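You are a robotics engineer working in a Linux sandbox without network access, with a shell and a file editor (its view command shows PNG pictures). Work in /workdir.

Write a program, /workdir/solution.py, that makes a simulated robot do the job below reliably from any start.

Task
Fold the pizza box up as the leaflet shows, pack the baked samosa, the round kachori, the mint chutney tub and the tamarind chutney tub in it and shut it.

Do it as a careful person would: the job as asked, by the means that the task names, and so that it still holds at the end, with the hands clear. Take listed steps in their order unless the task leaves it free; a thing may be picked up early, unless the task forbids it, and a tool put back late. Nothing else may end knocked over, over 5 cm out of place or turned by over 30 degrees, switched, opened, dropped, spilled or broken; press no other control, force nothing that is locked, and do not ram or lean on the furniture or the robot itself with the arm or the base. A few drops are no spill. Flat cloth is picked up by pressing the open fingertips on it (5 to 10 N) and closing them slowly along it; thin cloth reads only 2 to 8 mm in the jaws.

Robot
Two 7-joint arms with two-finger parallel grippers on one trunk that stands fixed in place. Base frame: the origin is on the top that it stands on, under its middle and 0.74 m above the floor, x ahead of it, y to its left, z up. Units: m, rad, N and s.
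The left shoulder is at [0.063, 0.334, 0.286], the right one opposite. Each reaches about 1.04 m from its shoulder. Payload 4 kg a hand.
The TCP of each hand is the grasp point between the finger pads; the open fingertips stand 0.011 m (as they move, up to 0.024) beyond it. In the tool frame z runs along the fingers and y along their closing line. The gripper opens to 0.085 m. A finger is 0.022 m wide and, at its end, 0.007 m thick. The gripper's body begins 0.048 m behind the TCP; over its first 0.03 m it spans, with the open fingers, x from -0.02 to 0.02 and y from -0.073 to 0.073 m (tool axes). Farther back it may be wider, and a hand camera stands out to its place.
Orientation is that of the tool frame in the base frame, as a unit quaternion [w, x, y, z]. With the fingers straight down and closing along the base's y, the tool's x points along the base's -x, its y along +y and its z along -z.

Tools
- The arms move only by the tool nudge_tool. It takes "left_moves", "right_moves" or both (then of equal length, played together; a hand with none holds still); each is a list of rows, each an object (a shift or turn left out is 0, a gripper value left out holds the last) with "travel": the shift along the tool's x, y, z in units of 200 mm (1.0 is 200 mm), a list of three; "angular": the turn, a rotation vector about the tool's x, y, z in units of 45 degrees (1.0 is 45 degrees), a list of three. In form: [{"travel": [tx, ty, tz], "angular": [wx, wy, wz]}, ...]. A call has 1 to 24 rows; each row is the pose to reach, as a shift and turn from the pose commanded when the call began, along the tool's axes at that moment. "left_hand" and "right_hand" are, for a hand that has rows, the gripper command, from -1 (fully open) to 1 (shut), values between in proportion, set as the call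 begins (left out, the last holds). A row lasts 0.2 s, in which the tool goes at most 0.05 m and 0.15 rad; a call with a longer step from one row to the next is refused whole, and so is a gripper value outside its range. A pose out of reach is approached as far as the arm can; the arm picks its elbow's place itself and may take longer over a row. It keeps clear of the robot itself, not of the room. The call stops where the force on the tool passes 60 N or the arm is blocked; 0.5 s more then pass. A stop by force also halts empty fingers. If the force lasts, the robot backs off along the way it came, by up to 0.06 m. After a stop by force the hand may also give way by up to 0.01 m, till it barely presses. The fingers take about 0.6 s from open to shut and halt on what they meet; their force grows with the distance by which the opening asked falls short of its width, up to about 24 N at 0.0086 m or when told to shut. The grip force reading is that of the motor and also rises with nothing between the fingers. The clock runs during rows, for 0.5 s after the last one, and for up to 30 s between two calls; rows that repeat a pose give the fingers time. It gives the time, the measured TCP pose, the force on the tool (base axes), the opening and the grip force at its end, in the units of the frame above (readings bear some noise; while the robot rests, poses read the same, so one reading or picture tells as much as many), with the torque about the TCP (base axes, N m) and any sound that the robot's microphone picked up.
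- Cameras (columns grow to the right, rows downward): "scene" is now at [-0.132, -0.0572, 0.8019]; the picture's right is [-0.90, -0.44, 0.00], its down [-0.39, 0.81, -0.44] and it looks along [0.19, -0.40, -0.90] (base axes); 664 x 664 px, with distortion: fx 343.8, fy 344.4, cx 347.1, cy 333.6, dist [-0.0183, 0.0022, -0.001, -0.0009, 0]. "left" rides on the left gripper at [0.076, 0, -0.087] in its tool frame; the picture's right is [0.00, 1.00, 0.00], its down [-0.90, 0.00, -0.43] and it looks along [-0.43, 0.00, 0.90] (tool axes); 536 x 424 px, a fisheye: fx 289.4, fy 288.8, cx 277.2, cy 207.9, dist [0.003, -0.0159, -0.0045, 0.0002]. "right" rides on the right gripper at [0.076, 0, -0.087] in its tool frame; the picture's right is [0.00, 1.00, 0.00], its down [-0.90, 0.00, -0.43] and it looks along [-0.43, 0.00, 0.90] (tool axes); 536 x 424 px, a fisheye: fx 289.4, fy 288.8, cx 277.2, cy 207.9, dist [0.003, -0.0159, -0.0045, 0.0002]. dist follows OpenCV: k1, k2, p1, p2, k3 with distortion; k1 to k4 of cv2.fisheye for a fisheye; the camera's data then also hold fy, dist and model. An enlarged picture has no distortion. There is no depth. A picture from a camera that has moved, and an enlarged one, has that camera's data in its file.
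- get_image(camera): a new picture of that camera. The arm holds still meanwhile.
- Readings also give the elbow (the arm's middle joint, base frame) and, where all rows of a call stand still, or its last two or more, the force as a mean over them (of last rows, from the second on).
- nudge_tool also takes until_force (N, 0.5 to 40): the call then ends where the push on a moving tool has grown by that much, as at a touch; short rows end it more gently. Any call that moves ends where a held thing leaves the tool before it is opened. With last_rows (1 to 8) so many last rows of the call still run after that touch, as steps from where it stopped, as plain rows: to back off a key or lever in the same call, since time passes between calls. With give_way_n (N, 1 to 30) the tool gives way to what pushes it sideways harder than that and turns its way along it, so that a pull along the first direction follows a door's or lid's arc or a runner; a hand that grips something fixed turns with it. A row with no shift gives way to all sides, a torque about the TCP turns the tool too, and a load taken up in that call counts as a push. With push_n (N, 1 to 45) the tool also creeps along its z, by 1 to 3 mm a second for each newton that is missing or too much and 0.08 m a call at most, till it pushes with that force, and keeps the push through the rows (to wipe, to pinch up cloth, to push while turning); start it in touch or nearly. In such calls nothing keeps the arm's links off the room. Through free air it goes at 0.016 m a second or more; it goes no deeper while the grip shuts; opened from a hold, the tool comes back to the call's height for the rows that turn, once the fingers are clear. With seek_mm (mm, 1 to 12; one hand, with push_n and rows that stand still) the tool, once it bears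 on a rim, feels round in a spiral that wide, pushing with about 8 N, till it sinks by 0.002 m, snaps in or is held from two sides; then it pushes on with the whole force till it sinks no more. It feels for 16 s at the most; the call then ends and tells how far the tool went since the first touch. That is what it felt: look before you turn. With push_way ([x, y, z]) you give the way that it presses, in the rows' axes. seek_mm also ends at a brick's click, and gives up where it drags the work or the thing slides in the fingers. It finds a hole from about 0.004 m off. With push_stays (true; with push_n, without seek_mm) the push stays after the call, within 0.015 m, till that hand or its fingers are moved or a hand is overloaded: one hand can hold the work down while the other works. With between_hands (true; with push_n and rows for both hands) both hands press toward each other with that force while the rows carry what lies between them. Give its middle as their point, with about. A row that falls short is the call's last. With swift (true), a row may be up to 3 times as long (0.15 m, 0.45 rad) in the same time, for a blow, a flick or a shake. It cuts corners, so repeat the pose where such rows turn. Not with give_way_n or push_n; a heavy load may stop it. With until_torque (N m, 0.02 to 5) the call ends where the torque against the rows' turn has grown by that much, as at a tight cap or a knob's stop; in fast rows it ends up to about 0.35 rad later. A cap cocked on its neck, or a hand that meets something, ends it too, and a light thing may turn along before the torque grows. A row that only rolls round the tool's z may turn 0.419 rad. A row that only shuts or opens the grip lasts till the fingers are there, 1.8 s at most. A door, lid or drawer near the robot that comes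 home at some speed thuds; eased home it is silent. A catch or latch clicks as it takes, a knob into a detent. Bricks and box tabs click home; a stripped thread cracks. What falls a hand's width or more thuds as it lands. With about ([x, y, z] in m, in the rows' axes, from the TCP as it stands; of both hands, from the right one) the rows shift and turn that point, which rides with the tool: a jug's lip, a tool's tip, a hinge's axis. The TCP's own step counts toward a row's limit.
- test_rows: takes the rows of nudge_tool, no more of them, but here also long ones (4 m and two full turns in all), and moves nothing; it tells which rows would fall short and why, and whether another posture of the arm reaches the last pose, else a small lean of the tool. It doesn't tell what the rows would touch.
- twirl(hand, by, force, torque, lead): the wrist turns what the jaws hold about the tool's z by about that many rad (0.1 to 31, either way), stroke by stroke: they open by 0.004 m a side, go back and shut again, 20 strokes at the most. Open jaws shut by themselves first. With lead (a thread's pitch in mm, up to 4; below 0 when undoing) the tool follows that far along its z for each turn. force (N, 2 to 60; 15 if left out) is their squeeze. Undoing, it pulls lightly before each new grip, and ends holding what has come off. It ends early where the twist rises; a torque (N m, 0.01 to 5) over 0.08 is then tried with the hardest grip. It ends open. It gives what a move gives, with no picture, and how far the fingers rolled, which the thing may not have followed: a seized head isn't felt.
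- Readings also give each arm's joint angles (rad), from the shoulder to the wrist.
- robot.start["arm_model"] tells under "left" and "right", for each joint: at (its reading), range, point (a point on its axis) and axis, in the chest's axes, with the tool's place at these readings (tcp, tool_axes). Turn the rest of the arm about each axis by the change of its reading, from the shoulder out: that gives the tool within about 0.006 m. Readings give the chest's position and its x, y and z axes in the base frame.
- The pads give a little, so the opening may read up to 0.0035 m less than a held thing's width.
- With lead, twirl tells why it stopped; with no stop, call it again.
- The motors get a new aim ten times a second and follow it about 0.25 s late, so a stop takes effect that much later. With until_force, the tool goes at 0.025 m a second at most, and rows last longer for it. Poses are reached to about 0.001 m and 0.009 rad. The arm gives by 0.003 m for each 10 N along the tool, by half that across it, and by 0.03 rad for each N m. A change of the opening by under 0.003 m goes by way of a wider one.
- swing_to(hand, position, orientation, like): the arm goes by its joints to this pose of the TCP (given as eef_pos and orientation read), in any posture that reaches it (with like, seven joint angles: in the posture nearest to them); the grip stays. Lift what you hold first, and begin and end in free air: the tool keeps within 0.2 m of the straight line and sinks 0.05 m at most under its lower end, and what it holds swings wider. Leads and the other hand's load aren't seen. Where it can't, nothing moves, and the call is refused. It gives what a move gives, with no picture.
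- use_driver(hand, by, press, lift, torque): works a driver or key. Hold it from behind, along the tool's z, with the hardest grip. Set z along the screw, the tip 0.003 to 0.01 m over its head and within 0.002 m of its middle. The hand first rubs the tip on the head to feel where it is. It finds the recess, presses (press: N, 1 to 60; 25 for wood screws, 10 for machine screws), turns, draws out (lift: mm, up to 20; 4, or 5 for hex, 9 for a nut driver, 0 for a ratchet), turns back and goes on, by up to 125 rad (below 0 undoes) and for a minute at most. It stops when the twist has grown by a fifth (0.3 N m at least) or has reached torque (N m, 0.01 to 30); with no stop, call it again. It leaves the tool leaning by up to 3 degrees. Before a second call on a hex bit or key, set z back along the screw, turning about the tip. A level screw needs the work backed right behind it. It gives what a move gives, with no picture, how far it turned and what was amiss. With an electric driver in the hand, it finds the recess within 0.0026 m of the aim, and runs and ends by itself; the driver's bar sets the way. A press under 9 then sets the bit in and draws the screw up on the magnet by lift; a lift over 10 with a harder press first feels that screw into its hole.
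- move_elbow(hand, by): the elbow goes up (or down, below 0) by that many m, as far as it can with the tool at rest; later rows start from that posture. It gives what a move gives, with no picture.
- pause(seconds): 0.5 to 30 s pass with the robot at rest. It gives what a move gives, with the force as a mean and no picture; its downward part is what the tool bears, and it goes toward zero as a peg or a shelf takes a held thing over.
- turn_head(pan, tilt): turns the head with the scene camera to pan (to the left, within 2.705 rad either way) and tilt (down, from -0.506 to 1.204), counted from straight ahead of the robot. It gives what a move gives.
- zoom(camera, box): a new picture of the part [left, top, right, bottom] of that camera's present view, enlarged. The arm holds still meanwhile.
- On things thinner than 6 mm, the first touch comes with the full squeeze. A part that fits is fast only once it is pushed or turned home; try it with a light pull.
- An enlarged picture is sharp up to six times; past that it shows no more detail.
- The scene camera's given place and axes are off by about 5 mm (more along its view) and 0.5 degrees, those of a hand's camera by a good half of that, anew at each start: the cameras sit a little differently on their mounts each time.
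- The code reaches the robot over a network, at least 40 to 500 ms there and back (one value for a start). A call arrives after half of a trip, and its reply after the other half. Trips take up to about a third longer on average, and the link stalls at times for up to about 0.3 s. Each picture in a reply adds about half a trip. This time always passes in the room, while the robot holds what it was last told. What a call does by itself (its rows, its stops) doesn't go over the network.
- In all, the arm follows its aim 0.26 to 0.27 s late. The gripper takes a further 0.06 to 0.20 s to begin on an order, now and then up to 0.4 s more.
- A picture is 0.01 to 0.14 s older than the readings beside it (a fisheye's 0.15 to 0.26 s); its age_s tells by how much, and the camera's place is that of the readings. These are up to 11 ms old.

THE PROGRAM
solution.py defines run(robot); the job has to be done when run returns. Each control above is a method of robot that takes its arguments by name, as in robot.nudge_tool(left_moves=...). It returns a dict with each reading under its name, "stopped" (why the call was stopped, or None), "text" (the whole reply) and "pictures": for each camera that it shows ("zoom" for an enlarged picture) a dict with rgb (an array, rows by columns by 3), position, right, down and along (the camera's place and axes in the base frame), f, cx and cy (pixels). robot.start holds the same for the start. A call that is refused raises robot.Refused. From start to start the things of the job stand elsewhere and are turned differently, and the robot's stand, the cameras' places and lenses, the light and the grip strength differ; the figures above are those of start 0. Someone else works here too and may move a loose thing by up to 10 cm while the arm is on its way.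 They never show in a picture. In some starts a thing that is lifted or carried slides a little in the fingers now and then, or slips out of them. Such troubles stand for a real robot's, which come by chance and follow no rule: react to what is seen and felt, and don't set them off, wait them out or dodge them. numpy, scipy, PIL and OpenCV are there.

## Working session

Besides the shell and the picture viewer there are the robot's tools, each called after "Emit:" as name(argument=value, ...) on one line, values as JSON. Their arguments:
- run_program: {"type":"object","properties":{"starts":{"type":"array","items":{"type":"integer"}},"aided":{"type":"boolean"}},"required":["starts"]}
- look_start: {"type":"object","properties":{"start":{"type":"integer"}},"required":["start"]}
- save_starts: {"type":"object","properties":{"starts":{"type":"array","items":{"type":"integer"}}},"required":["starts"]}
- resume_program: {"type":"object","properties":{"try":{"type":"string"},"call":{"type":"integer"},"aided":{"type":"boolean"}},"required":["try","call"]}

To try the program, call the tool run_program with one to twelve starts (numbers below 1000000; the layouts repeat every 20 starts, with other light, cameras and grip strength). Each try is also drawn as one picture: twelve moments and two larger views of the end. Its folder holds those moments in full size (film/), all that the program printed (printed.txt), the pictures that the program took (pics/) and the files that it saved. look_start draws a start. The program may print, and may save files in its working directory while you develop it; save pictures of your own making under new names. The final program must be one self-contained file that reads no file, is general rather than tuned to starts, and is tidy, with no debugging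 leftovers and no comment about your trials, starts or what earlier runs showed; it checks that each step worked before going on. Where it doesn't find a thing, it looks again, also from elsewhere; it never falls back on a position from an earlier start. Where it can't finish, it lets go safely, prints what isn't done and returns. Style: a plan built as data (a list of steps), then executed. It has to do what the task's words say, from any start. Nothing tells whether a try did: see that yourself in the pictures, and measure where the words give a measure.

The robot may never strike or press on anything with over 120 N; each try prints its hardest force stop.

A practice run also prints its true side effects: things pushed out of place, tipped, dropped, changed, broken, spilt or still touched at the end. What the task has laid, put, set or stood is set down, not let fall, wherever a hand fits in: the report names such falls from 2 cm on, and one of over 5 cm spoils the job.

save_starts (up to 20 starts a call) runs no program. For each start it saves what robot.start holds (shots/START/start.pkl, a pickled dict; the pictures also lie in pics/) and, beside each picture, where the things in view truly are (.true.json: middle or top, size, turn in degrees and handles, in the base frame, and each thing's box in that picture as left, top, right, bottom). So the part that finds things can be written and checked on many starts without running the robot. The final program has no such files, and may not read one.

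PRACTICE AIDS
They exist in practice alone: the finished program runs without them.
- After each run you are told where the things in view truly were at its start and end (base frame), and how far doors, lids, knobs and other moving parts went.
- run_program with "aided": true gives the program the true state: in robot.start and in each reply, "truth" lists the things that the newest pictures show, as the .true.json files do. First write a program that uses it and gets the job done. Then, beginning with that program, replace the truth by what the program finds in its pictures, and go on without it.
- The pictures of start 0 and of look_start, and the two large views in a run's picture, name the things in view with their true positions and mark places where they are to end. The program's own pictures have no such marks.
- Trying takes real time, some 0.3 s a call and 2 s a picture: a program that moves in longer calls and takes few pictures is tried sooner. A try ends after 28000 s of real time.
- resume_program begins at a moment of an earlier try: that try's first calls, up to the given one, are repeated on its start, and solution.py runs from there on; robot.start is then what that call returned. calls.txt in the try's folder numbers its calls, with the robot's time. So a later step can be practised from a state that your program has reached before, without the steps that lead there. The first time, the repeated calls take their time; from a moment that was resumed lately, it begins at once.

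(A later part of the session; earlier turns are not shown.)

```bash
cd /workdir; cat dev/src/20_box.py dev/src/30_photo.py dev/src/40_scene.py
```

```text
# ---------------------------------------------------------------- the box
# The box's frame lies on the counter under the floor's middle, with y towards the lid. A panel's
# frame lies in the middle of its crease, with x out to its free edge and z out of its inner face.

CARD = 0.003
Panel = namedtuple("Panel", "parent crease outline")


def mirrored(*corners):
    return np.array(list(corners) + [(x, -y) for x, y in reversed(corners)])


def make_panels():
    ear = np.array([(0, -0.023), (0.058, -0.023), (0.058, 0.012), (0.042, 0.023), (0, 0.023)])
    wing = np.array([(0, -0.084), (0.0424, -0.068), (0.0424, 0.037), (0.036, 0.053), (0.026, 0.067), (0, 0.085)])
    panels = {
        "floor": Panel(None, shift(z=CARD / 2), mirrored((-0.0915, 0.0965), (0.0915, 0.0965))),
        "front wall": Panel("floor", shift(y=-0.0965) @ rz(-90), mirrored((0, 0.0915), (0.051, 0.0915))),
        "wall top": Panel("front wall", shift(0.051), mirrored((0, 0.088), (0.0067, 0.088))),
        "inner wall": Panel("wall top", shift(0.0067), mirrored((0, 0.088), (0.0485, 0.0855))),
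        "back wall": Panel("floor", shift(y=0.0965) @ rz(90), mirrored((0, 0.0915), (0.0512, 0.0915))),
        "lid": Panel("back wall", shift(0.0512), mirrored((0, 0.087), (0.1826, 0.087))),
        "flap": Panel("lid", shift(0.1826), mirrored((0, 0.0826), (0.043, 0.0706))),
    }
    for name, s in (("right", 1), ("left", -1)):
        side = name + " side"
        panels[side] = Panel("floor", shift(s * 0.0915) @ rz(90 - s * 90), mirrored((0, 0.0935), (0.050, 0.0935)))
        for end, e in (("front", -s), ("back", s)):
            panels[f"{name} {end} ear"] = Panel(side, shift(0.025, e * 0.0935) @ rz(e * 90), ear * (1, -e))
        panels[name + " wing"] = Panel("lid", shift(0.0913, -s * 0.087) @ rz(-s * 90), wing * (1, -s))
    return panels


PANELS = make_panels()


def length_of(name):
    return PANELS[name].outline[:, 0].max()


class Box:
    """Where the box lies and how far each panel is folded."""

    def __init__(self, pose, angles=()):
        self.pose, self.angles = pose, {**dict.fromkeys(PANELS, 0.0), **dict(angles)}

    def folded(self, angles):
        return Box(self.pose, {**self.angles, **angles})

    def panels(self):
        poses = {None: self.pose}
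        for name, panel in PANELS.items():
            poses[name] = poses[panel.parent] @ panel.crease @ ry(-self.angles[name])
        return {name: poses[name] for name in PANELS}

    def crease(self, name):
        """The panel's frame as it would be if it were not folded."""
        return self.panels()[name] @ ry(self.angles[name])

    def distance(self, points, skip=()):
        nearest = np.full(points.shape[:-1], np.inf)
        for name, pose in self.panels().items():
            if name not in skip:
                local, outline = place(inv(pose), points), PANELS[name].outline
                beyond = local[..., :2] - np.clip(local[..., :2], outline.min(0), outline.max(0))
                nearest = np.minimum(nearest, np.sqrt((beyond ** 2).sum(-1) + local[..., 2] ** 2) - CARD / 2)
        return nearest


# ---------------------------------------------------------------- pictures

def circle(count):
    angles = np.linspace(0, 360, count, endpoint=False)
    return np.c_[cos(angles), sin(angles)]


def nudged(values):
    """The pose that six small numbers stand for: a shift and a rotation vector."""
    return frame(turn_of(values[3:]), values[:3])


def paint(mask, polygons):
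    for corners in polygons:
        cv2.fillPoly(mask, [np.round(np.clip(corners, -2000, 2000) * 8).astype(np.int32)], 1, shift=3)
    return mask


class Photo:
    """A picture with its geometry. Its colours are told by how they differ from the counter's grey."""

    def __init__(self, picture, camera, robot, fix):
        self.camera, self.fix, self.rgb = camera, fix, picture["rgb"].astype(np.float32) + 4
        self.mount = frame(np.array([picture[axis] for axis in ("right", "down", "along")]).T, picture["position"])
        self.focal, self.centre = np.array([picture["f"], picture["fy"]]), np.array([picture["cx"], picture["cy"]])
        self.bend, self.fisheye = picture["dist"], picture["model"] == "fisheye"
        self.open = ~self.cover(robot + (0, 0, 0, 0.005))

    def project(self, points, fix=None):
        seen, k = place(inv(self.mount @ nudged(self.fix if fix is None else fix)), points), self.bend
        if self.fisheye:
            angle = np.arctan2(norm(seen[..., :2], axis=-1), seen[..., 2])
            scale = angle * np.polyval(np.r_[k[::-1], 1], np.minimum(angle, 1.3) ** 2)
            return self.centre + self.focal * unit(seen[..., :2]) * scale[..., None]
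        flat = seen[..., :2] / np.maximum(seen[..., 2:], 1e-3)
        square = np.minimum((flat ** 2).sum(-1, keepdims=True), 3)
        slant = np.array([k[3], k[2]])
        scale = np.polyval([k[4], k[1], k[0], 1], square) + 2 * np.clip(flat @ slant, -0.01, 0.01)[..., None]
        return self.centre + self.focal * (flat * scale + slant * square)

    def cover(self, balls):
        """The pixels that these balls cover."""
        rays = balls[:, :3] - self.mount[:3, 3]
        ratio = balls[:, 3] / norm(rays, axis=1)
        ahead = (ratio < 0.8) & (unit(rays) @ self.mount[:3, 2] > 0.2)
        rays, spread = unit(rays[ahead]), np.tan(np.arcsin(ratio[ahead]))
        across = unit(np.cross(rays, self.mount[:3, 1]))
        rims = rays[:, None] + spread[:, None, None] * circle(14) @ np.stack([across, np.cross(rays, across)], 1)
        return paint(np.zeros(self.rgb.shape[:2], np.uint8), self.project(self.mount[:3, 3] + rims)) > 0

    def sample(self, layer, pixels):
        """The layer's values at these pixels; 0 outside the picture."""
        spots = np.clip(pixels, -9, 9999).astype(np.float32).reshape(-1, 2)
        rows = np.resize(spots, (len(spots) // 1024 + 1, 1024, 2))
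        values = cv2.remap(np.float32(layer), rows, None, cv2.INTER_LINEAR)
        return values.reshape((-1,) + layer.shape[2:])[:len(spots)].reshape(pixels.shape[:-1] + layer.shape[2:])

    def at(self, points, *layers):
        pixels = self.project(points)
        return [self.sample(getattr(self, layer), pixels) for layer in layers]

    def develop(self, grey):
        """Work out the colour layers, given the counter's colour in this camera."""
        self.chroma = (self.rgb / grey) @ np.float32([1, 0, -1])
        red, green, blue = np.log(cv2.GaussianBlur(self.rgb, (0, 0), 0.8) / np.float32(grey)).transpose(2, 0, 1)
        self.warmth, self.green, self.light = red - blue, green - (red + blue) / 2, (red + green + blue) / 3
        self.open &= self.light > -1.5
        neutral = self.open & (np.abs(self.green) < 0.07) & (self.warmth > -0.07)
        self.counter = neutral & (self.warmth < 0.045) & (np.abs(self.light + 0.15) < 0.5)
        self.dull = neutral & (self.warmth < 0.22) & (self.light < 0.25)
        self.plain = self.open & (self.warmth < 0.22)
        self.card = self.open & ~self.plain & (self.warmth < 1.0) & (np.abs(self.green - 0.15 * self.warmth) < 0.08)
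        self.pastry = self.open & (self.warmth > 0.66) & (np.abs(self.green - 0.2 * self.warmth) < 0.11)
        self.evidence = self.card.astype(np.int8) - self.plain
        return self


# ---------------------------------------------------------------- fitting the box to pictures

def rim_of(outline, spacing):
    """Points round an outline (x, y, 0), and the direction of the outline at each."""
    points, tangents = [], []
    for start, end in zip(outline, np.roll(outline, -1, 0)):
        count = int(np.ceil(norm(end - start) / spacing))
        points += [np.r_[start + (end - start) * i / count, 0] for i in range(count)]
        tangents += [np.r_[unit(end - start), 0]] * count
    return np.array(points), np.array(tangents)


BORDERS = [rim_of(panel.outline, 0.03)[0] for panel in PANELS.values()]
RIMS = [rim_of(panel.outline, 0.006) for panel in PANELS.values()]
RIM_PANEL = np.concatenate([[i] * len(points) for i, (points, _) in enumerate(RIMS)])
RIM_POINT, RIM_TANGENT = map(np.concatenate, zip(*RIMS))


def on_panels(box, panels, points):
    poses = np.array(list(box.panels().values()))[panels]
    return np.einsum("nij,...nj->...ni", poses[:, :3, :3], points) + poses[:, :3, 3]


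def silhouette(photo, box, faces=(0,)):
    corners = [place(pose, border + (0, 0, z)) for pose, border in zip(box.panels().values(), BORDERS) for z in faces]
    polygons = np.split(photo.project(np.concatenate(corners)), np.cumsum([len(c) for c in corners])[:-1])
    return paint(np.zeros(photo.rgb.shape[:2], np.uint8), polygons)


def overlap(photos, box):
    """Pixels of card less pixels of background that the box would cover."""
    return sum(int((silhouette(photo, box) * photo.evidence).sum()) for photo in photos)


def find_edges(photo, box, reach):
    """Match the box's outline with edges within reach pixels of it.

    Returns the matched points (panel, place on it), their pixels and normals, and how many were sought.
    """
    sides = RIM_POINT + RIM_TANGENT * 0.002 + np.array([[(0, 0, -CARD / 2)], [(0, 0, CARD / 2)]])
    faces = photo.project(on_panels(box, RIM_PANEL, sides))
    along = unit(photo.project(on_panels(box, RIM_PANEL, sides[0] + RIM_TANGENT * 0.001)) - faces[0])
    normals = np.r_[along[:, ::-1] * (1, -1), along[:, ::-1] * (-1, 1)]
    index = np.tile(np.arange(len(along)), 2)
    face = np.argmax((faces[:, index] * normals).sum(-1), axis=0)
    pixels, covered = faces[face, index], silhouette(photo, box, (-CARD / 2, CARD / 2))
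    outer = np.flatnonzero((photo.sample(covered, pixels + normals * np.array([[[2.0]], [[5.0]]])).max(0) < 0.3)
                           & (photo.sample(photo.open, pixels + normals * np.array([[[-3.0]], [[4.0]]])).min(0) > 0.9))
    steps = np.arange(-reach - 1, reach + 1.1, 0.5)
    lines = pixels[outer, None] + normals[outer, None] * steps[:, None]
    out = normals[outer, None]
    drop = photo.sample(photo.chroma, lines - out) - photo.sample(photo.chroma, lines + out)
    valid = (photo.sample(photo.card, lines - 2 * out) > 0.5) & (photo.sample(photo.plain, lines + 3 * out) > 0.5)
    best = np.argmax(np.where(valid, drop, 0)[:, 2:-2], axis=1) + 2
    rows = np.arange(len(outer))
    near = np.maximum(drop[rows[:, None], best[:, None] + np.arange(-2, 3)], 1e-6) ** 2
    offset = steps[best] + near @ np.arange(-1, 1.1, 0.5) / near.sum(1)
    good = valid[rows, best] & (drop[rows, best] > 0.04)
    hits = outer[good]
    return (RIM_PANEL[index[hits]], sides[face[hits], index[hits]],
            pixels[hits] + normals[hits] * offset[good, None], normals[hits], len(outer))


def refine(photos, box, loose, calibrate=False):
    """Fit the box's place and the loose creases (name: doubt in degrees) to its outline in the photos.

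    With calibrate, the cameras' mounts are fitted as well.
    """
    fixes = {photo.camera: photo.fix for photo in photos} if calibrate else {}
    doubts = np.r_[0.05, 0.05, 20, list(loose.values()), ([0.003] * 3 + [0.005] * 3) * len(fixes)]

    def unpack(values):
        values = values * doubts
        angles = {name: box.angles[name] + change for name, change in zip(loose, values[3:])}
        mounts = dict(zip(fixes, values[3 + len(loose):].reshape(-1, 6)))
        return Box(box.pose @ shift(*values[:2]) @ rz(values[2]), {**box.angles, **angles}), mounts

    def misfit(values, matches):
        trial, mounts = unpack(values)
        misses = [((photo.project(on_panels(trial, panels, points), mounts.get(photo.camera)) - pixels) * normals).sum(1)
                  for photo, (panels, points, pixels, normals, _) in zip(photos, matches)]
        return np.concatenate(misses)

    values = np.zeros(len(doubts))
    for reach, slack in ((10, 3), (6, 1.5), (3, 0.7)):
        matches = [find_edges(photo, unpack(values)[0], reach) for photo in photos]
        for _ in range(3):
            misses = misfit(values, matches)
            slopes = np.array([misfit(values + step, matches) - misses for step in 1e-3 * np.eye(len(values))]) / 1e-3
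            weighted = slopes / (1 + (misses / slack) ** 2)
            values = values - np.linalg.solve(weighted @ slopes.T + np.eye(len(values)), weighted @ misses + values)
        for camera, mount in unpack(values)[1].items():
            fixes[camera][:] = mount
    return unpack(values)[0]


def agreement(photos, box, reach=3):
    """The share of the box's outline that the photos show where it should be."""
    matches = [find_edges(photo, box, reach) for photo in photos]
    return sum(len(match[0]) for match in matches) / max(sum(match[-1] for match in matches), 1)


def slide_to_fit(photos, box, stride):
    """Shift and turn the box, in ever smaller strides, to where it covers the most card."""
    best = overlap(photos, box)
    while stride > 0.003:
        moves = [move for s in (stride, -stride) for move in (shift(x=s), shift(y=s), shift(y=0.08) @ rz(300 * s) @ shift(y=-0.08))]
        trials = [Box(box.pose @ move, box.angles) for move in moves]
        scores = [overlap(photos, trial) for trial in trials]
        if max(scores) > best:
            best, box = max(scores), trials[np.argmax(scores)]
        else:
            stride /= 2
    return box


# ---------------------------------------------------------------- the snacks

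Snack = namedtuple("Snack", "radius height")
SNACKS = {"baked samosa": Snack(0.034, 0.026), "round kachori": Snack(0.028, 0.027),
          "mint chutney tub": Snack(0.024, 0.032), "tamarind chutney tub": Snack(0.024, 0.032)}
Sighting = namedtuple("Sighting", "name quality pose")
FINE = 0.0015


def level_grid(middle, half, step, z):
    offsets = np.arange(-half, half + step / 2, step)
    return np.stack(np.meshgrid(middle[0] + offsets, middle[1] + offsets, [z], indexing="ij"), -1)[:, :, 0]


def ring_mean(layer, inner, outer):
    radius = norm(level_grid((0, 0), FINE * np.ceil(outer / FINE), FINE, 0), axis=-1)
    ring = (radius >= inner) & (radius <= outer)
    return cv2.filter2D(layer, -1, np.float32(ring / ring.sum()))


def spot_tubs(photo, middle, half):
    """A tub shows a white rim round a green or a dark red top."""
    grid = level_grid(middle, half, FINE, SNACKS["mint chutney tub"].height)
    light, warmth, green, seen = photo.at(grid, "light", "warmth", "green", "open")
    white = np.clip(light, -0.3, 1) - np.abs(warmth) - np.abs(green)
    score = ring_mean(white, 0.020, 0.023) - np.maximum(ring_mean(white, 0.027, 0.031), ring_mean(white, 0.006, 0.016))
    score *= ring_mean(seen, 0, 0.024) > 0.8
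    greenness = ring_mean(green, 0.006, 0.016)
    for i, j in np.argwhere((score == ndimage.maximum_filter(score, 21)) & (score > 0.15)):
        name = "mint chutney tub" if greenness[i, j] > 0.12 else "tamarind chutney tub"
        yield Sighting(name, min(score[i, j] / 0.5, 1), shift(*grid[i, j, :2]))


def spot_pastries(photo, middle, half):
    """A pastry is an orange patch of the right size, round or three-cornered; a corner lies along its x."""
    grid = level_grid(middle, half, FINE, 0.012)
    pastry, warmth, green, seen = photo.at(grid, "pastry", "warmth", "green", "open")
    labels, count = ndimage.label(ndimage.binary_fill_holes(ndimage.binary_opening(pastry > 0.5, iterations=3)))
    cut = ndimage.binary_dilation(seen < 0.5, iterations=2, border_value=1)
    for label in np.flatnonzero(np.abs(np.bincount(labels.ravel()) * FINE ** 2 - 0.0021) < 0.0009):
        patch = labels == label
        centre = grid[patch].mean(0)
        spokes = (grid[patch] - centre) @ (1, 1j, 0)
        oval, corners = [(spokes ** n).sum() / (np.abs(spokes) ** n).sum() for n in (2, 3)]
        hue = np.median(green[patch] / warmth[patch].clip(0.1))
        if cut[patch].any() or abs(oval) > 0.3 or hue > 0.3 or np.abs(spokes).max() > 0.043:
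            continue
        name = "baked samosa" if abs(corners) > 0.17 else "round kachori"
        yield Sighting(name, 1 - abs(oval), shift(*centre[:2]) @ rz(np.degrees(np.angle(corners)) / 3))


def spot_snacks(photos, middle=None, half=0.33):
    """The pose of each snack that the photos agree on, taken from the photo that shows it best."""
    sightings = []
    for photo in photos:
        eye = photo.mount[:3, 3]
        window = eye + photo.mount[:3, 2] * eye[2] * 0.7 if middle is None else middle
        for sighting in itertools.chain(spot_tubs(photo, window, half), spot_pastries(photo, window, half)):
            steepness = unit(eye - sighting.pose[:3, 3])[2]
            sightings.append(sighting._replace(quality=sighting.quality * steepness ** 2))

    def support(one):
        return one.quality + sum(other.quality for other in sightings
                                 if other.name == one.name and norm(other.pose[:2, 3] - one.pose[:2, 3]) < 0.015)

    return {sighting.name: sighting.pose for sighting in sorted(sightings, key=support)}


# ---------------------------------------------------------------- the room

CELL, TALLEST = 0.01, 0.28        # the map's grain, and the height above which nothing stands on the counter
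GROUND = level_grid((0.2, -0.05), 1.15, CELL, 0)[45:-45]


def grey_of(photos, points):
    """The counter's colour: the coolest one that is common at these points."""
    colours = np.concatenate([rgb[seen > 0.99] for rgb, seen in (photo.at(points, "rgb", "open") for photo in photos)])
    warmth = np.log(colours[:, 0] / colours[:, 2])
    return np.median(colours[np.abs(warmth - np.percentile(warmth, 22)) < 0.03], axis=0)


class Scene:
    """What is known of the counter and of the things on it."""

    def __init__(self):
        self.box, self.snacks = None, {}
        self.bare = np.zeros(GROUND.shape[:2], bool)
        self.heights = np.zeros(GROUND.shape[:2])
        self.field = np.ones(GROUND.shape[:2] + (2,))
        self.to_wall, self.wall, self.edge = np.zeros(3), 1.0, -1.0

    def find_counter(self, photos):
        """The counter is a grey strip with the wall along one side and the floor beyond the other."""
        views = np.array([photo.at(GROUND, "counter", "plain", "light", "open") for photo in photos])
        self.bare = ndimage.binary_opening(views[:, 0].max(0) > 0.9, iterations=2)
        near = norm(GROUND, axis=-1) < 0.97
        border = near & ndimage.binary_dilation(ndimage.binary_opening((views[:, 1].max(0) > 0.9) & ~self.bare, iterations=2), iterations=2)
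        slopes = np.stack(np.gradient(ndimage.gaussian_filter(np.float32(self.bare), 1)), -1)[border]
        strips = []
        for across in np.c_[circle(720)[:360], np.zeros(360)]:
            rise = np.bincount(np.int32((GROUND[border] @ across + 1) / CELL), (slopes @ across[:2]) ** 3, 200)
            rise = ndimage.gaussian_filter1d(rise, 1)
            gains = np.tril(np.triu(rise[:, None] - rise, 60), 80)
            low, high = np.unravel_index(np.argmax(gains), gains.shape)
            strips.append((gains.max(), across, (low + 0.5) * CELL - 1, (high + 0.5) * CELL - 1))
        _, across, low, high = max(strips, key=lambda strip: strip[0])
        light = np.where(views[:, 3] > 0.99, views[:, 2], np.nan)
        beyond = [np.nanmedian(light[:, near & (np.abs(GROUND @ across - at) < 0.1)]) for at in (low - 0.15, high + 0.15)]
        self.to_wall, self.wall, self.edge = (across, high, low) if beyond[1] > beyond[0] else (-across, -low, -high)
        self.bare &= (GROUND @ self.to_wall > self.edge) & (GROUND @ self.to_wall < self.wall)

    def find_blank(self, photos):
        card = np.max([photo.at(GROUND, "card")[0] for photo in photos], axis=0) > 0.5
        labels, _ = ndimage.label(ndimage.binary_opening(card & ~self.bare, iterations=6))
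        if not labels.any():
            raise Failed("the box is not in sight")
        points = GROUND[labels == np.argmax(np.bincount(labels.ravel())[1:]) + 1]
        axis = np.linalg.svd(points - points.mean(0), full_matrices=False)[2][0]
        middle = shift(*points.mean(0)) @ rz(np.degrees(np.arctan2(axis[1], axis[0])))
        trials = [slide_to_fit(photos, Box(middle @ rz(turn) @ shift(y=-0.08)), 0.03) for turn in (90, -90)]
        box = refine(photos, max(trials, key=lambda trial: overlap(photos, trial)), {}, calibrate=True)
        if agreement(photos, box) < 0.7:
            raise Failed("the box is not in sight")
        self.box = box

    def carve(self, photos):
        """Map what else stands on the counter: space is empty where a camera sees through it."""
        levels = np.arange(0, TALLEST + CELL, CELL)
        voxels = GROUND[:, :, None] + levels[:, None] * (0, 0, 1)
        empty, seen = voxels @ self.to_wall < self.edge + 2 * CELL, False
        snacks = np.array([np.r_[pose[:2, 3], 0.016, 0.042] for pose in self.snacks.values()]).reshape(-1, 4)
        for photo in photos:
            blank = ndimage.binary_dilation(silhouette(photo, self.box), iterations=4)
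            counter = photo.counter | (blank & (photo.card | photo.dull)) | (photo.cover(snacks) & photo.open)
            eye, pixels = photo.mount[:3, 3], photo.project(voxels)
            on_ground = eye + (voxels - eye) * eye[2] / (eye[2] - voxels[..., 2:])
            floor = on_ground @ self.to_wall < self.edge + 2 * CELL
            for clear, where in ((counter, True), (counter | photo.dull, floor)):
                empty |= where & (photo.sample(ndimage.binary_opening(clear, iterations=2), pixels) > 0.5)
            seen = seen | (photo.sample(photo.open, pixels) > 0.99)
        heights = CELL * np.cumprod(seen & ~empty, axis=2).sum(2)
        self.heights = ndimage.grey_closing(ndimage.grey_opening(heights, 2), 3)
        above = np.arange(0, 0.45, CELL) >= self.heights[..., None]
        self.field = ndimage.distance_transform_edt(above, CELL) - CELL / 2

    def clutter(self, points):
        """How far points are from the wall and from the mapped things."""
        cells = np.moveaxis((points - GROUND[0, 0]) / CELL, -1, 0)
        return np.minimum(ndimage.map_coordinates(self.field, cells, order=1, mode="nearest"),
                          self.wall - points @ self.to_wall)

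    def distance(self, points, skip=()):
        """How far points are from everything but the box, the counter and the snacks to skip."""
        nearest = self.clutter(points)
        for name, pose in self.snacks.items():
            if name not in skip:
                aside = norm(points[..., :2] - pose[:2, 3], axis=-1) - SNACKS[name].radius
                over = points[..., 2] - SNACKS[name].height - pose[2, 3]
                nearest = np.minimum(nearest, np.hypot(aside.clip(0), over.clip(0)) + np.maximum(aside, over).clip(None, 0))
        return nearest
```

```bash
cd /workdir; cat dev/src/50_plan.py; cat dev/e13.py dev/aid.py
```

```text
# ---------------------------------------------------------------- choosing hands and routes

Way = namedtuple("Way", "cost style poses")          # one way for a hand to do its part of a step
Choice = namedtuple("Choice", "score hand way balls")
Stance = namedtuple("Stance", "pose joints balls")
APART = 0.02                                         # the least gap between the two arms
ROOMY = 0.03                                         # a gap beyond which more room is of no use


def ways(path, styles):
    """The ways along path(*style) for all combinations of styles, each a dict of value: cost."""
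    return [Way(sum(options[value] for options, value in zip(styles, style)), style, np.array(path(*style)))
            for style in itertools.product(*styles)]


def crossings(start, goal, height, bow):
    """Rows up to a height, across in a bow away from the robot, and down, with the wrist turning either way."""
    top = [raised(pose, max(0, height - pose[2, 3])) for pose in (start, goal)]
    for turns in (0, -np.sign(wrap(lean_and_yaw(goal)[1] - lean_and_yaw(start)[1]))):
        across = line(*top, 0.036 if bow else 0.046, turns)
        arch = bow * np.sin(np.linspace(0, np.pi, len(across) + 1))[1:]
        yield ((line(start, top[0]) if top[0][2, 3] > start[2, 3] else [])
               + [shift(out) @ pose for out, pose in zip(arch, across)]
               + (line(top[1], goal) if top[1][2, 3] > goal[2, 3] else []))


class Planner:
    """Finds which hand does what, and collision-free routes there."""

    def __init__(self, rig, scene):
        self.rig, self.scene = rig, scene

    def room(self, hand, balls, skip=(), box=None):
        """Least gap of each posture (..., b, 4) from all but the other arm; pads may touch the work."""
        centres, radii = balls[..., :3], balls[..., 3]
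        gap = self.scene.distance(centres, skip) - radii
        work = np.minimum((box or self.scene.box).distance(centres, skip), centres[..., 2]) - radii
        gap[..., 4:] = np.minimum(gap, work + 0.012)[..., 4:]
        fixed = np.r_[TRUNK, self.rig.arms[OTHER[hand]].stub]
        own = self.rig.arms[hand].stub
        gap[..., :-2] = np.minimum(gap[..., :-2], gaps(balls[..., :-2, :].reshape(-1, 1, 4), fixed[None])
                                   .reshape(gap[..., :-2].shape))
        gap[..., :-10] = np.minimum(gap[..., :-10], gaps(balls[..., :-10, :].reshape(-1, 1, 4), own[None])
                                    .reshape(gap[..., :-10].shape))
        return gap.min(-1)

    def rank(self, hand, options, width, skip=(), box=None, keep=40):
        """The best of the ways that this hand can reach with room to spare."""
        arm, poses = self.rig.arms[hand], np.array([way.poses for way in options])
        elbows, spare = arm.elbow_up(poses)
        reached = np.flatnonzero(spare.min(1) > 0.005)
        if not len(reached):
            return []
        balls = arm.balls(poses[reached], elbows[reached], width)
        room = self.room(hand, balls, skip, box).min(1)
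        choices = [Choice(min(gap, ROOMY) + min(spare[i].min(), ROOMY) / 2 - options[i].cost, hand, options[i], body)
                   for i, gap, body in zip(reached, room, balls) if gap > 0.006]
        return sorted(choices, key=lambda choice: -choice.score)[:keep]

    def pairs(self, work, width, holds, skip=(), box=None):
        """(score, worker's choice, holder's choice) for all that go together, the best first."""
        found = []
        for hand in HANDS:
            workers = self.rank(hand, work, width, skip, box, keep=24)
            holders = workers and self.rank(OTHER[hand], holds, 0.0, box=box, keep=300)
            if holders:
                bodies = np.array([choice.balls[-1] for choice in holders])
                for worker in workers:
                    apart = gaps(worker.balls, bodies).min(0) - APART
                    scores = np.minimum(apart, ROOMY) + [choice.score for choice in holders]
                    found += [(worker.score + scores[i], worker, holders[i])
                              for i in np.argsort(-np.where(apart > 0, scores, -1))[:2] if apart[i] > 0]
        return sorted(found, key=lambda pair: -pair[0])

    def stance(self, hand):
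        return Stance(self.rig.aim[hand], self.rig.joints(hand), self.rig.balls(hand))

    def route(self, hand, stance, poses, width, other, load=0.0):
        """Rows from a stance to poses[0] after which the other poses can follow, and the last stance.

        load is how far something held hangs below the TCP. Without such rows the result is None.
        """
        start, goal, side = stance.pose, poses[0], 1 if hand == "left" else -1
        direct = [rows for height, bow in ((0, 0), (0.16, 0), (0.16, 0.12), (0.23, 0), (0.23, 0.12), (0.30, 0), (0.30, 0.12), (0.40, 0))
                  for rows in crossings(start, goal, height, bow)]
        found = self.best_route(hand, stance, direct, poses, width, other, load)
        if not found:
            steps = (-0.1 * start[:3, 2], (0, 0.12 * side, 0.04), (0.1, 0.05 * side, 0.04))
            found = self.best_route(hand, stance, [
                line(start, shift(*step) @ start) + rows for step in steps for height in (0.16, 0.32)
                for rows in crossings(shift(*step) @ start, goal, height, 0)], poses, width, other, load)
        return found

    def best_route(self, hand, stance, routes, poses, width, other, load):
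        arm, goal, tail = self.rig.arms[hand], poses[0], through(poses[0], poses[1:], 0.1)
        longest = max(map(len, routes))
        paths = np.array([rows + [goal] * (longest - len(rows)) + tail for rows in routes])
        joints, elbows, misses = arm.follow(stance.joints, paths)
        balls = arm.balls(paths, elbows, width)
        moving = balls[:, :longest]
        pads = moving[:, :, :4, :3] - (0, 0, load)
        near = np.minimum(self.scene.box.distance(pads), self.scene.distance(pads)) - (0.03 if load else 0.012)
        gap = np.minimum(self.room(hand, moving), near.min(-1) + 0.01)
        apart = gaps(balls.reshape(-1, *balls.shape[2:]), other[None]).reshape(len(routes), -1)
        apart -= APART + np.minimum(apart[:, :1] - APART - 0.012, 0) * (np.arange(apart.shape[1]) < 3)
        gap = np.minimum(gap - np.minimum(gap[:, :1] - 0.012, 0), apart[:, :longest] + 0.004).min(1)
        slack = (arm.limits[:, 1] - np.abs(joints))[..., [0, 2, 4, 6]].min(2)
        good = ((misses.max(1) < 0.004) & (gap > 0.008) & (apart.min(1) > -0.004)
                & (slack[:, longest - 1:].min(1) > 0.15) & (np.abs(np.diff(joints, axis=1)).max((1, 2)) < 0.5))
        if not good.any():
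            return None
        merit = np.minimum(gap, ROOMY) + 0.02 * np.minimum(slack.min(1), 0.5) - [0.0004 * len(rows) for rows in routes]
        best = np.argmax(np.where(good, merit, -np.inf))
        return routes[best], Stance(poses[-1], joints[best, -1], balls[best, -1])

    def parkings(self, hand, stance, other):
        """Routes to places high up on the hand's own side."""
        side = 1 if hand == "left" else -1
        for x, y in ((0.42, 0.30), (0.38, 0.55), (0.25, 0.72), (0.50, 0.12)):
            for yaw in (0, 90 * side, -90 * side):
                pose = shift(x, side * y, 0.32) @ rz(yaw) @ DOWN
                found = self.route(hand, stance, [pose], self.rig.width[hand], other)
                if found:
                    yield found
                    break

    def approach(self, hand, poses, width, load=0.0):
        """Moves (hand, rows) that bring a hand to poses[0], with the other making way if it has to."""
        own, other = self.stance(hand), self.stance(OTHER[hand])
        for rows, aside in itertools.chain([(None, other)], self.parkings(OTHER[hand], other, own.balls)):
            found = self.route(hand, own, poses, width, aside.balls, load)
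            if found:
                yield [(OTHER[hand], rows)] * bool(rows) + [(hand, found[0])], found[1], aside


def tip_of(rig, hand): return place(rig.pose(hand), (0, 0, tip_length(0)))


def bear(self, hand, target):
    rig = self.rig
    for _ in range(4):
        miss = rig.force(hand) - target
        if norm(miss) < 4: break
        rig.go(hand, [shift(*np.clip(miss / (1400, 1400, 1900), -0.015, 0.015)) @ rig.aim[hand]], stride=0.008)
        self.way_off.insert(0, rig.aim[hand])


def roll_home(self, hand, finger):
    rig = self.rig
    P = lambda *pts: [finger(u / 1000, z / 1000) for u, z in pts]
    ref, pose0 = tip_of(rig, self.holder), self.box.pose
    def follow(): self.box.pose = shift(*(tip_of(rig, self.holder) - ref)[:2]) @ pose0
    def face(): return place(inv(self.box.crease("front wall")), tip_of(rig, hand))[0] + PAD_HALF
    rig.go(hand, P((-56, 18), (-47, 9), (-42, 5)), stride=0.012)
    bear(self, self.holder, pose0[:3, :3] @ (0, -12, 40)); follow()
    self.note("braced", hand, pose0[:3, :3].T @ rig.force(self.holder), face())
    rig.go(hand, P((-35, 5)), stride=0.012); follow()
    self.note("floor", hand, face())
    for p in ((-26, 13), (-20, 17), (-14, 20), (-9, 22), (-4, 24)):
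        rig.go(hand, P(p), stride=0.005); follow()
        self.note(str(p), hand, pose0[:3, :3].T @ rig.force(self.holder), face())
        if face() > -0.0105 or norm(rig.force(hand)) > 42: break
    rig.go(hand, [finger(-0.03, p[1] / 1000 - 0.005), finger(-0.04, 0.03), finger(-0.04, 0.075)], stride=0.02); follow()
    self.note("back", hand)
    bear(self, self.holder, np.array((0, 0, 25.))); follow()
    rig.go(hand, [finger(-0.015, 0.075), finger(-0.015, 0.059)] + line(finger(-0.015, 0.059), finger(-0.015, 0.049), GENTLY), stride=0.02)
    self.note("on top", hand, tip_of(rig, hand)[2])
    ok = rig.force(hand)[2] > 4
    if ok:
        for F in (20,):
            self.bear_down(hand, F, 0.5)
            self.note("pressed", hand, tip_of(rig, hand)[2])
    rig.go(hand, [finger(-0.016, 0.06), finger(-0.016, 0.12)])
    self.note("released", hand)
    self.resting = self.box.pose
    if not ok:
        if AGAIN.pop():
            rig.go(hand, P((30, 120), (25, 62), (13, 65), (0, 68), (-20, 66), (-35, 58), (-44, 48), (-50, 36)), stride=0.02)
            return roll_home(self, hand, finger)
        raise Failed("open")
    self.box.angles.update(dict.fromkeys(FRONT_STRIP, 90.0))


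AGAIN = [False, True, True]
Job.roll_home = roll_home
import pickle
SHOTS = []


def snap(job, tag, cam):
    job.rig.call("pause", seconds=0.5)
    r = job.rig.robot.get_image(camera=cam)
    absorb(r)
    SHOTS.append(dict(tag=tag, cam=cam, pic=r["pictures"][cam], truth=dict(TRUTH), seen=[t["name"] for t in r.get("truth") or []],
                      reading={k: v for k, v in job.rig.reading.items() if k not in ("pictures", "truth", "arm_model")}, width=dict(job.rig.width)))


def run(robot):
    print("T0", time.time())
    job = Job(robot)
    rig = job.rig
    for n, c, y in (("baked samosa", (0.037, 0.167, 0.013), -169), ("round kachori", (0.287, 0.276, 0.014), 102), ("mint chutney tub", (0.167, 0.204, 0.016), 0), ("tamarind chutney tub", (0.356, 0.193, 0.016), 0)):
        TRUTH.setdefault(n, dict(centre=list(c), yaw=y, size=[0.05]))
    job.scene.pts = np.array([(9, 9, 9)] + [t["centre"] for n, t in TRUTH.items() if not n.startswith("pizza box") and "centre" in t and t["size"][0] < 0.1])
    def look(tag):
        mid = place(job.box.pose, (0, 0.06, 0))
        h = job.look_down(mid, heading(job.box.pose), 0.27 if job.box.angles["back wall"] < 15 else 0.33)
        snap(job, tag, h)
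        if job.box.pose[2, 2] > 0.99: job.scene.box = true_box()
        job.note("looked")
    def do(f, *a):
        for i in range(2):
            try: return do1(f, *a)
            except Failed as e:
                print("FAILED", e)
                for h in HANDS:
                    if h != job.holder:
                        rig.aim[h] = rig.pose(h); rig.move(h, [raised(rig.aim[h], 0.06)])
                job.let_go(); look("retry")
        raise Failed("twice")
    def do1(f, *a):
        print("--", f.__name__, *[x for x in a if isinstance(x, str)])
        f(*a)
        job.let_go()
        job.scene.box = true_box()
        look(f.__name__ + " " + "".join(x for x in a if isinstance(x, str)))
    try:
        for n in ("right back ear", "left back ear"):
            job.fold_ear(n); job.let_go(); job.note("off")
        job.box.angles.update(dict.fromkeys(FRONT_STRIP, 90.0))
        do(job.raise_lid)
        if job.box.angles["back wall"] < 10: raise Failed("back wall flat")
        for n, most in (("right wing", 168), ("left wing", 168), ("flap", 110)):
            do(job.fold_on_lid, n, most)
        for n, x, y in (("baked samosa", -1, 1), ("round kachori", 1, -1), ("mint chutney tub", -1, -1), ("tamarind chutney tub", 1, 1)):
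            try: job.move_item(n, job.box.pose @ shift(0.035 * x, 0.035 * y, CARD + 0.002) @ rz(45 * x * y))
            except Failed as e: print("FAILED", e)
        look("packed")
        do1(job.shut)
        job.rig.call("pause", seconds=5); snap(job, "later", "left"); snap(job, "later", "right"); snap(job, "later", "scene")
    except Failed as e:
        print("FAILED", e)
    finally:
        pickle.dump(SHOTS, open("shots.pkl", "wb"))
    job.let_go()
    job.note("end", "right")
    print("T1", time.time())


# ---------------------------------------------------------------- development only
import time
np.set_printoptions(precision=4, suppress=True, linewidth=220)
SHORT = {"left lid wing": "left wing", "right lid wing": "right wing", "lid flap": "flap"}
TRUTH = {}


def absorb(reply):
    for thing in reply.get("truth") or []:
        TRUTH[thing["name"]] = thing


def true_box():
    b = TRUTH["pizza box"]
    return Box(shift(*b["centre"][:2]) @ rz(b["yaw"]),
               {SHORT.get(n[10:], n[10:]): t["now"] for n, t in TRUTH.items() if n.startswith("pizza box ") and "now" in t})


def brief(name):
    return "".join(word[0] for word in name.split())


def note(self, tag, hand=None, *extra):
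    if hand:
        absorb(self.rig.robot.get_image(camera=hand))
    b, t = true_box(), TRUTH["pizza box"]
    text = " ".join(f"{brief(n)}={a:.0f}" for n, a in b.angles.items() if abs(a) > 1.5)
    off = inv(shift(*self.box.pose[:2, 3]) @ rz(heading(self.box.pose))) @ b.pose
    line_ = f"{self.rig.reading['time_s']:.0f}s {tag}: {text} | off {off[:2,3]*1000} {heading(off):.1f} tilt {t['tilt']}"
    if hand:
        line_ += f" F {(b.pose[:3,:3].T @ self.rig.force(hand)).round(1)} H {self.rig.force(OTHER[hand])[2]} w {self.rig.opening(hand)}"
    print(line_, *[np.round(e, 4) for e in extra], self.rig.heard)
    self.rig.heard = ""


Job.note = note
_team = Job.team_up


def team(self, *a, **k):
    t0 = time.process_time()
    r = _team(self, *a, **k)
    p = inv(self.box.pose) @ self.rig.pose(self.holder)
    print("  team", r, "holder", place(p, (0, 0, 0.024)).round(3), (-p[:3, 2]).round(2), "cpu %.1f" % (time.process_time() - t0))
    return r


Job.team_up = team
_call = Rig.call
COUNT = [0]


def call(self, tool, **k):
    t0 = time.time()
    r = _call(self, tool, **k)
    hand = k.get("hand") or ("left" if "left_moves" in k else "right")
    B = true_box().pose if "pizza box" in TRUTH else np.eye(4)
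    p = inv(B) @ self.pose(hand)
    with open("log.txt", "a") as f:
        print(f"{self.reading['time_s']:.1f} rt{time.time()-t0:.1f} {tool[:5]} {hand[0]} n{len(k.get(hand+'_moves',[]))} {k.get('until_force','')}",
              "tip", (1000 * place(p, (0, 0, tip_length(self.opening(hand))))).round(1), "F", (B[:3, :3].T @ self.force(hand)).round(1),
              "O", (B[:3, :3].T @ self.force(OTHER[hand])).round(1), "w", self.opening(hand), "q", self.joints(hand).round(2), (r or "")[:70], file=f)
        extra = [l for l in self.reading["text"].splitlines() if not l.startswith(("left_", "right_", "time_s", "chest", "head"))]
        extra = [l for l in extra if "joints allow" not in l]
        if extra: print("      ", " / ".join(extra)[:400], file=f)
    return r


Rig.call = call

ARM_MODEL = {'left': {'at': [0.47909, 0.54873, 1.05086, 1.37811, -0.47194, 1.47952, -2.59391], 'range': [[-3.05433, 3.05433], [-2.19911, 2.19911], [-3.05433, 3.05433], [0.03491, 2.53073], [-3.05433, 3.05433], [-2.04204, 2.04204], [-3.05433, 3.05433]], 'point': [[0.06, 0.33, -0.1283], [0.0625, 0.3348, 0.0], [0.1628, 0.2899, 0.1795], [0.2629, 0.2343, 0.3562], [0.4429, 0.3373, 0.3343], [0.5331, 0.3921, 0.3247], [0.5332, 0.3919, 0.1572]], 'axis': [[0.0, 0.0, -1.0], [0.4609, 0.8875, 0.0], [0.4628, -0.2404, 0.8532], [-0.4282, 0.7822, 0.4526], [0.8504, 0.5182, -0.0909], [-0.5203, 0.854, -0.0002], [0.0004, 0.0, -1.0]], 'slides': [False, False, False, False, False, False, False], 'tcp': [0.5333, 0.3919, 0.0152], 'tool_axes': [[-1.0, 0.0004, -0.0004], [0.0004, 1.0, 0.0], [0.0004, 0.0, -1.0]]}, 'right': {'at': [0.74613, 0.37001, -0.05742, 1.53135, 0.02147, 1.24058, 2.3349], 'range': [[-3.05433, 3.05433], [-2.19911, 2.19911], [-3.05433, 3.05433], [0.03491, 2.53073], [-3.05433, 3.05433], [-2.04204, 2.04204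], [-3.05433, 3.05433]], 'point': [[0.06, -0.33, -0.1283], [0.0636, -0.3339, 0.0], [0.1238, -0.287, 0.1962], [0.1751, -0.2309, 0.3925], [0.307, -0.0841, 0.3251], [0.3762, -0.0116, 0.2908], [0.3761, -0.0114, 0.1233]], 'axis': [[0.0, 0.0, 1.0], [-0.6788, 0.7343, 0.0], [-0.2655, -0.2454, -0.9323], [-0.7169, 0.6969, 0.0207], [-0.6546, -0.6831, 0.324], [-0.7219, 0.692, 0.0003], [0.0001, -0.0004, 1.0]], 'slides': [False, False, False, False, False, False, False], 'tcp': [0.3761, -0.0114, -0.0188], 'tool_axes': [[-1.0, 0.0002, 0.0001], [0.0002, 1.0, 0.0004], [-0.0001, 0.0004, -1.0]]}}
_init = Rig.__init__


def init(self, robot):
    if "arm_model" not in robot.start:
        robot.start["arm_model"] = ARM_MODEL
        print("resumed")
    _init(self, robot)
    self.width = {hand: min(OPEN, self.opening(hand)) for hand in HANDS}


Rig.__init__ = init
```

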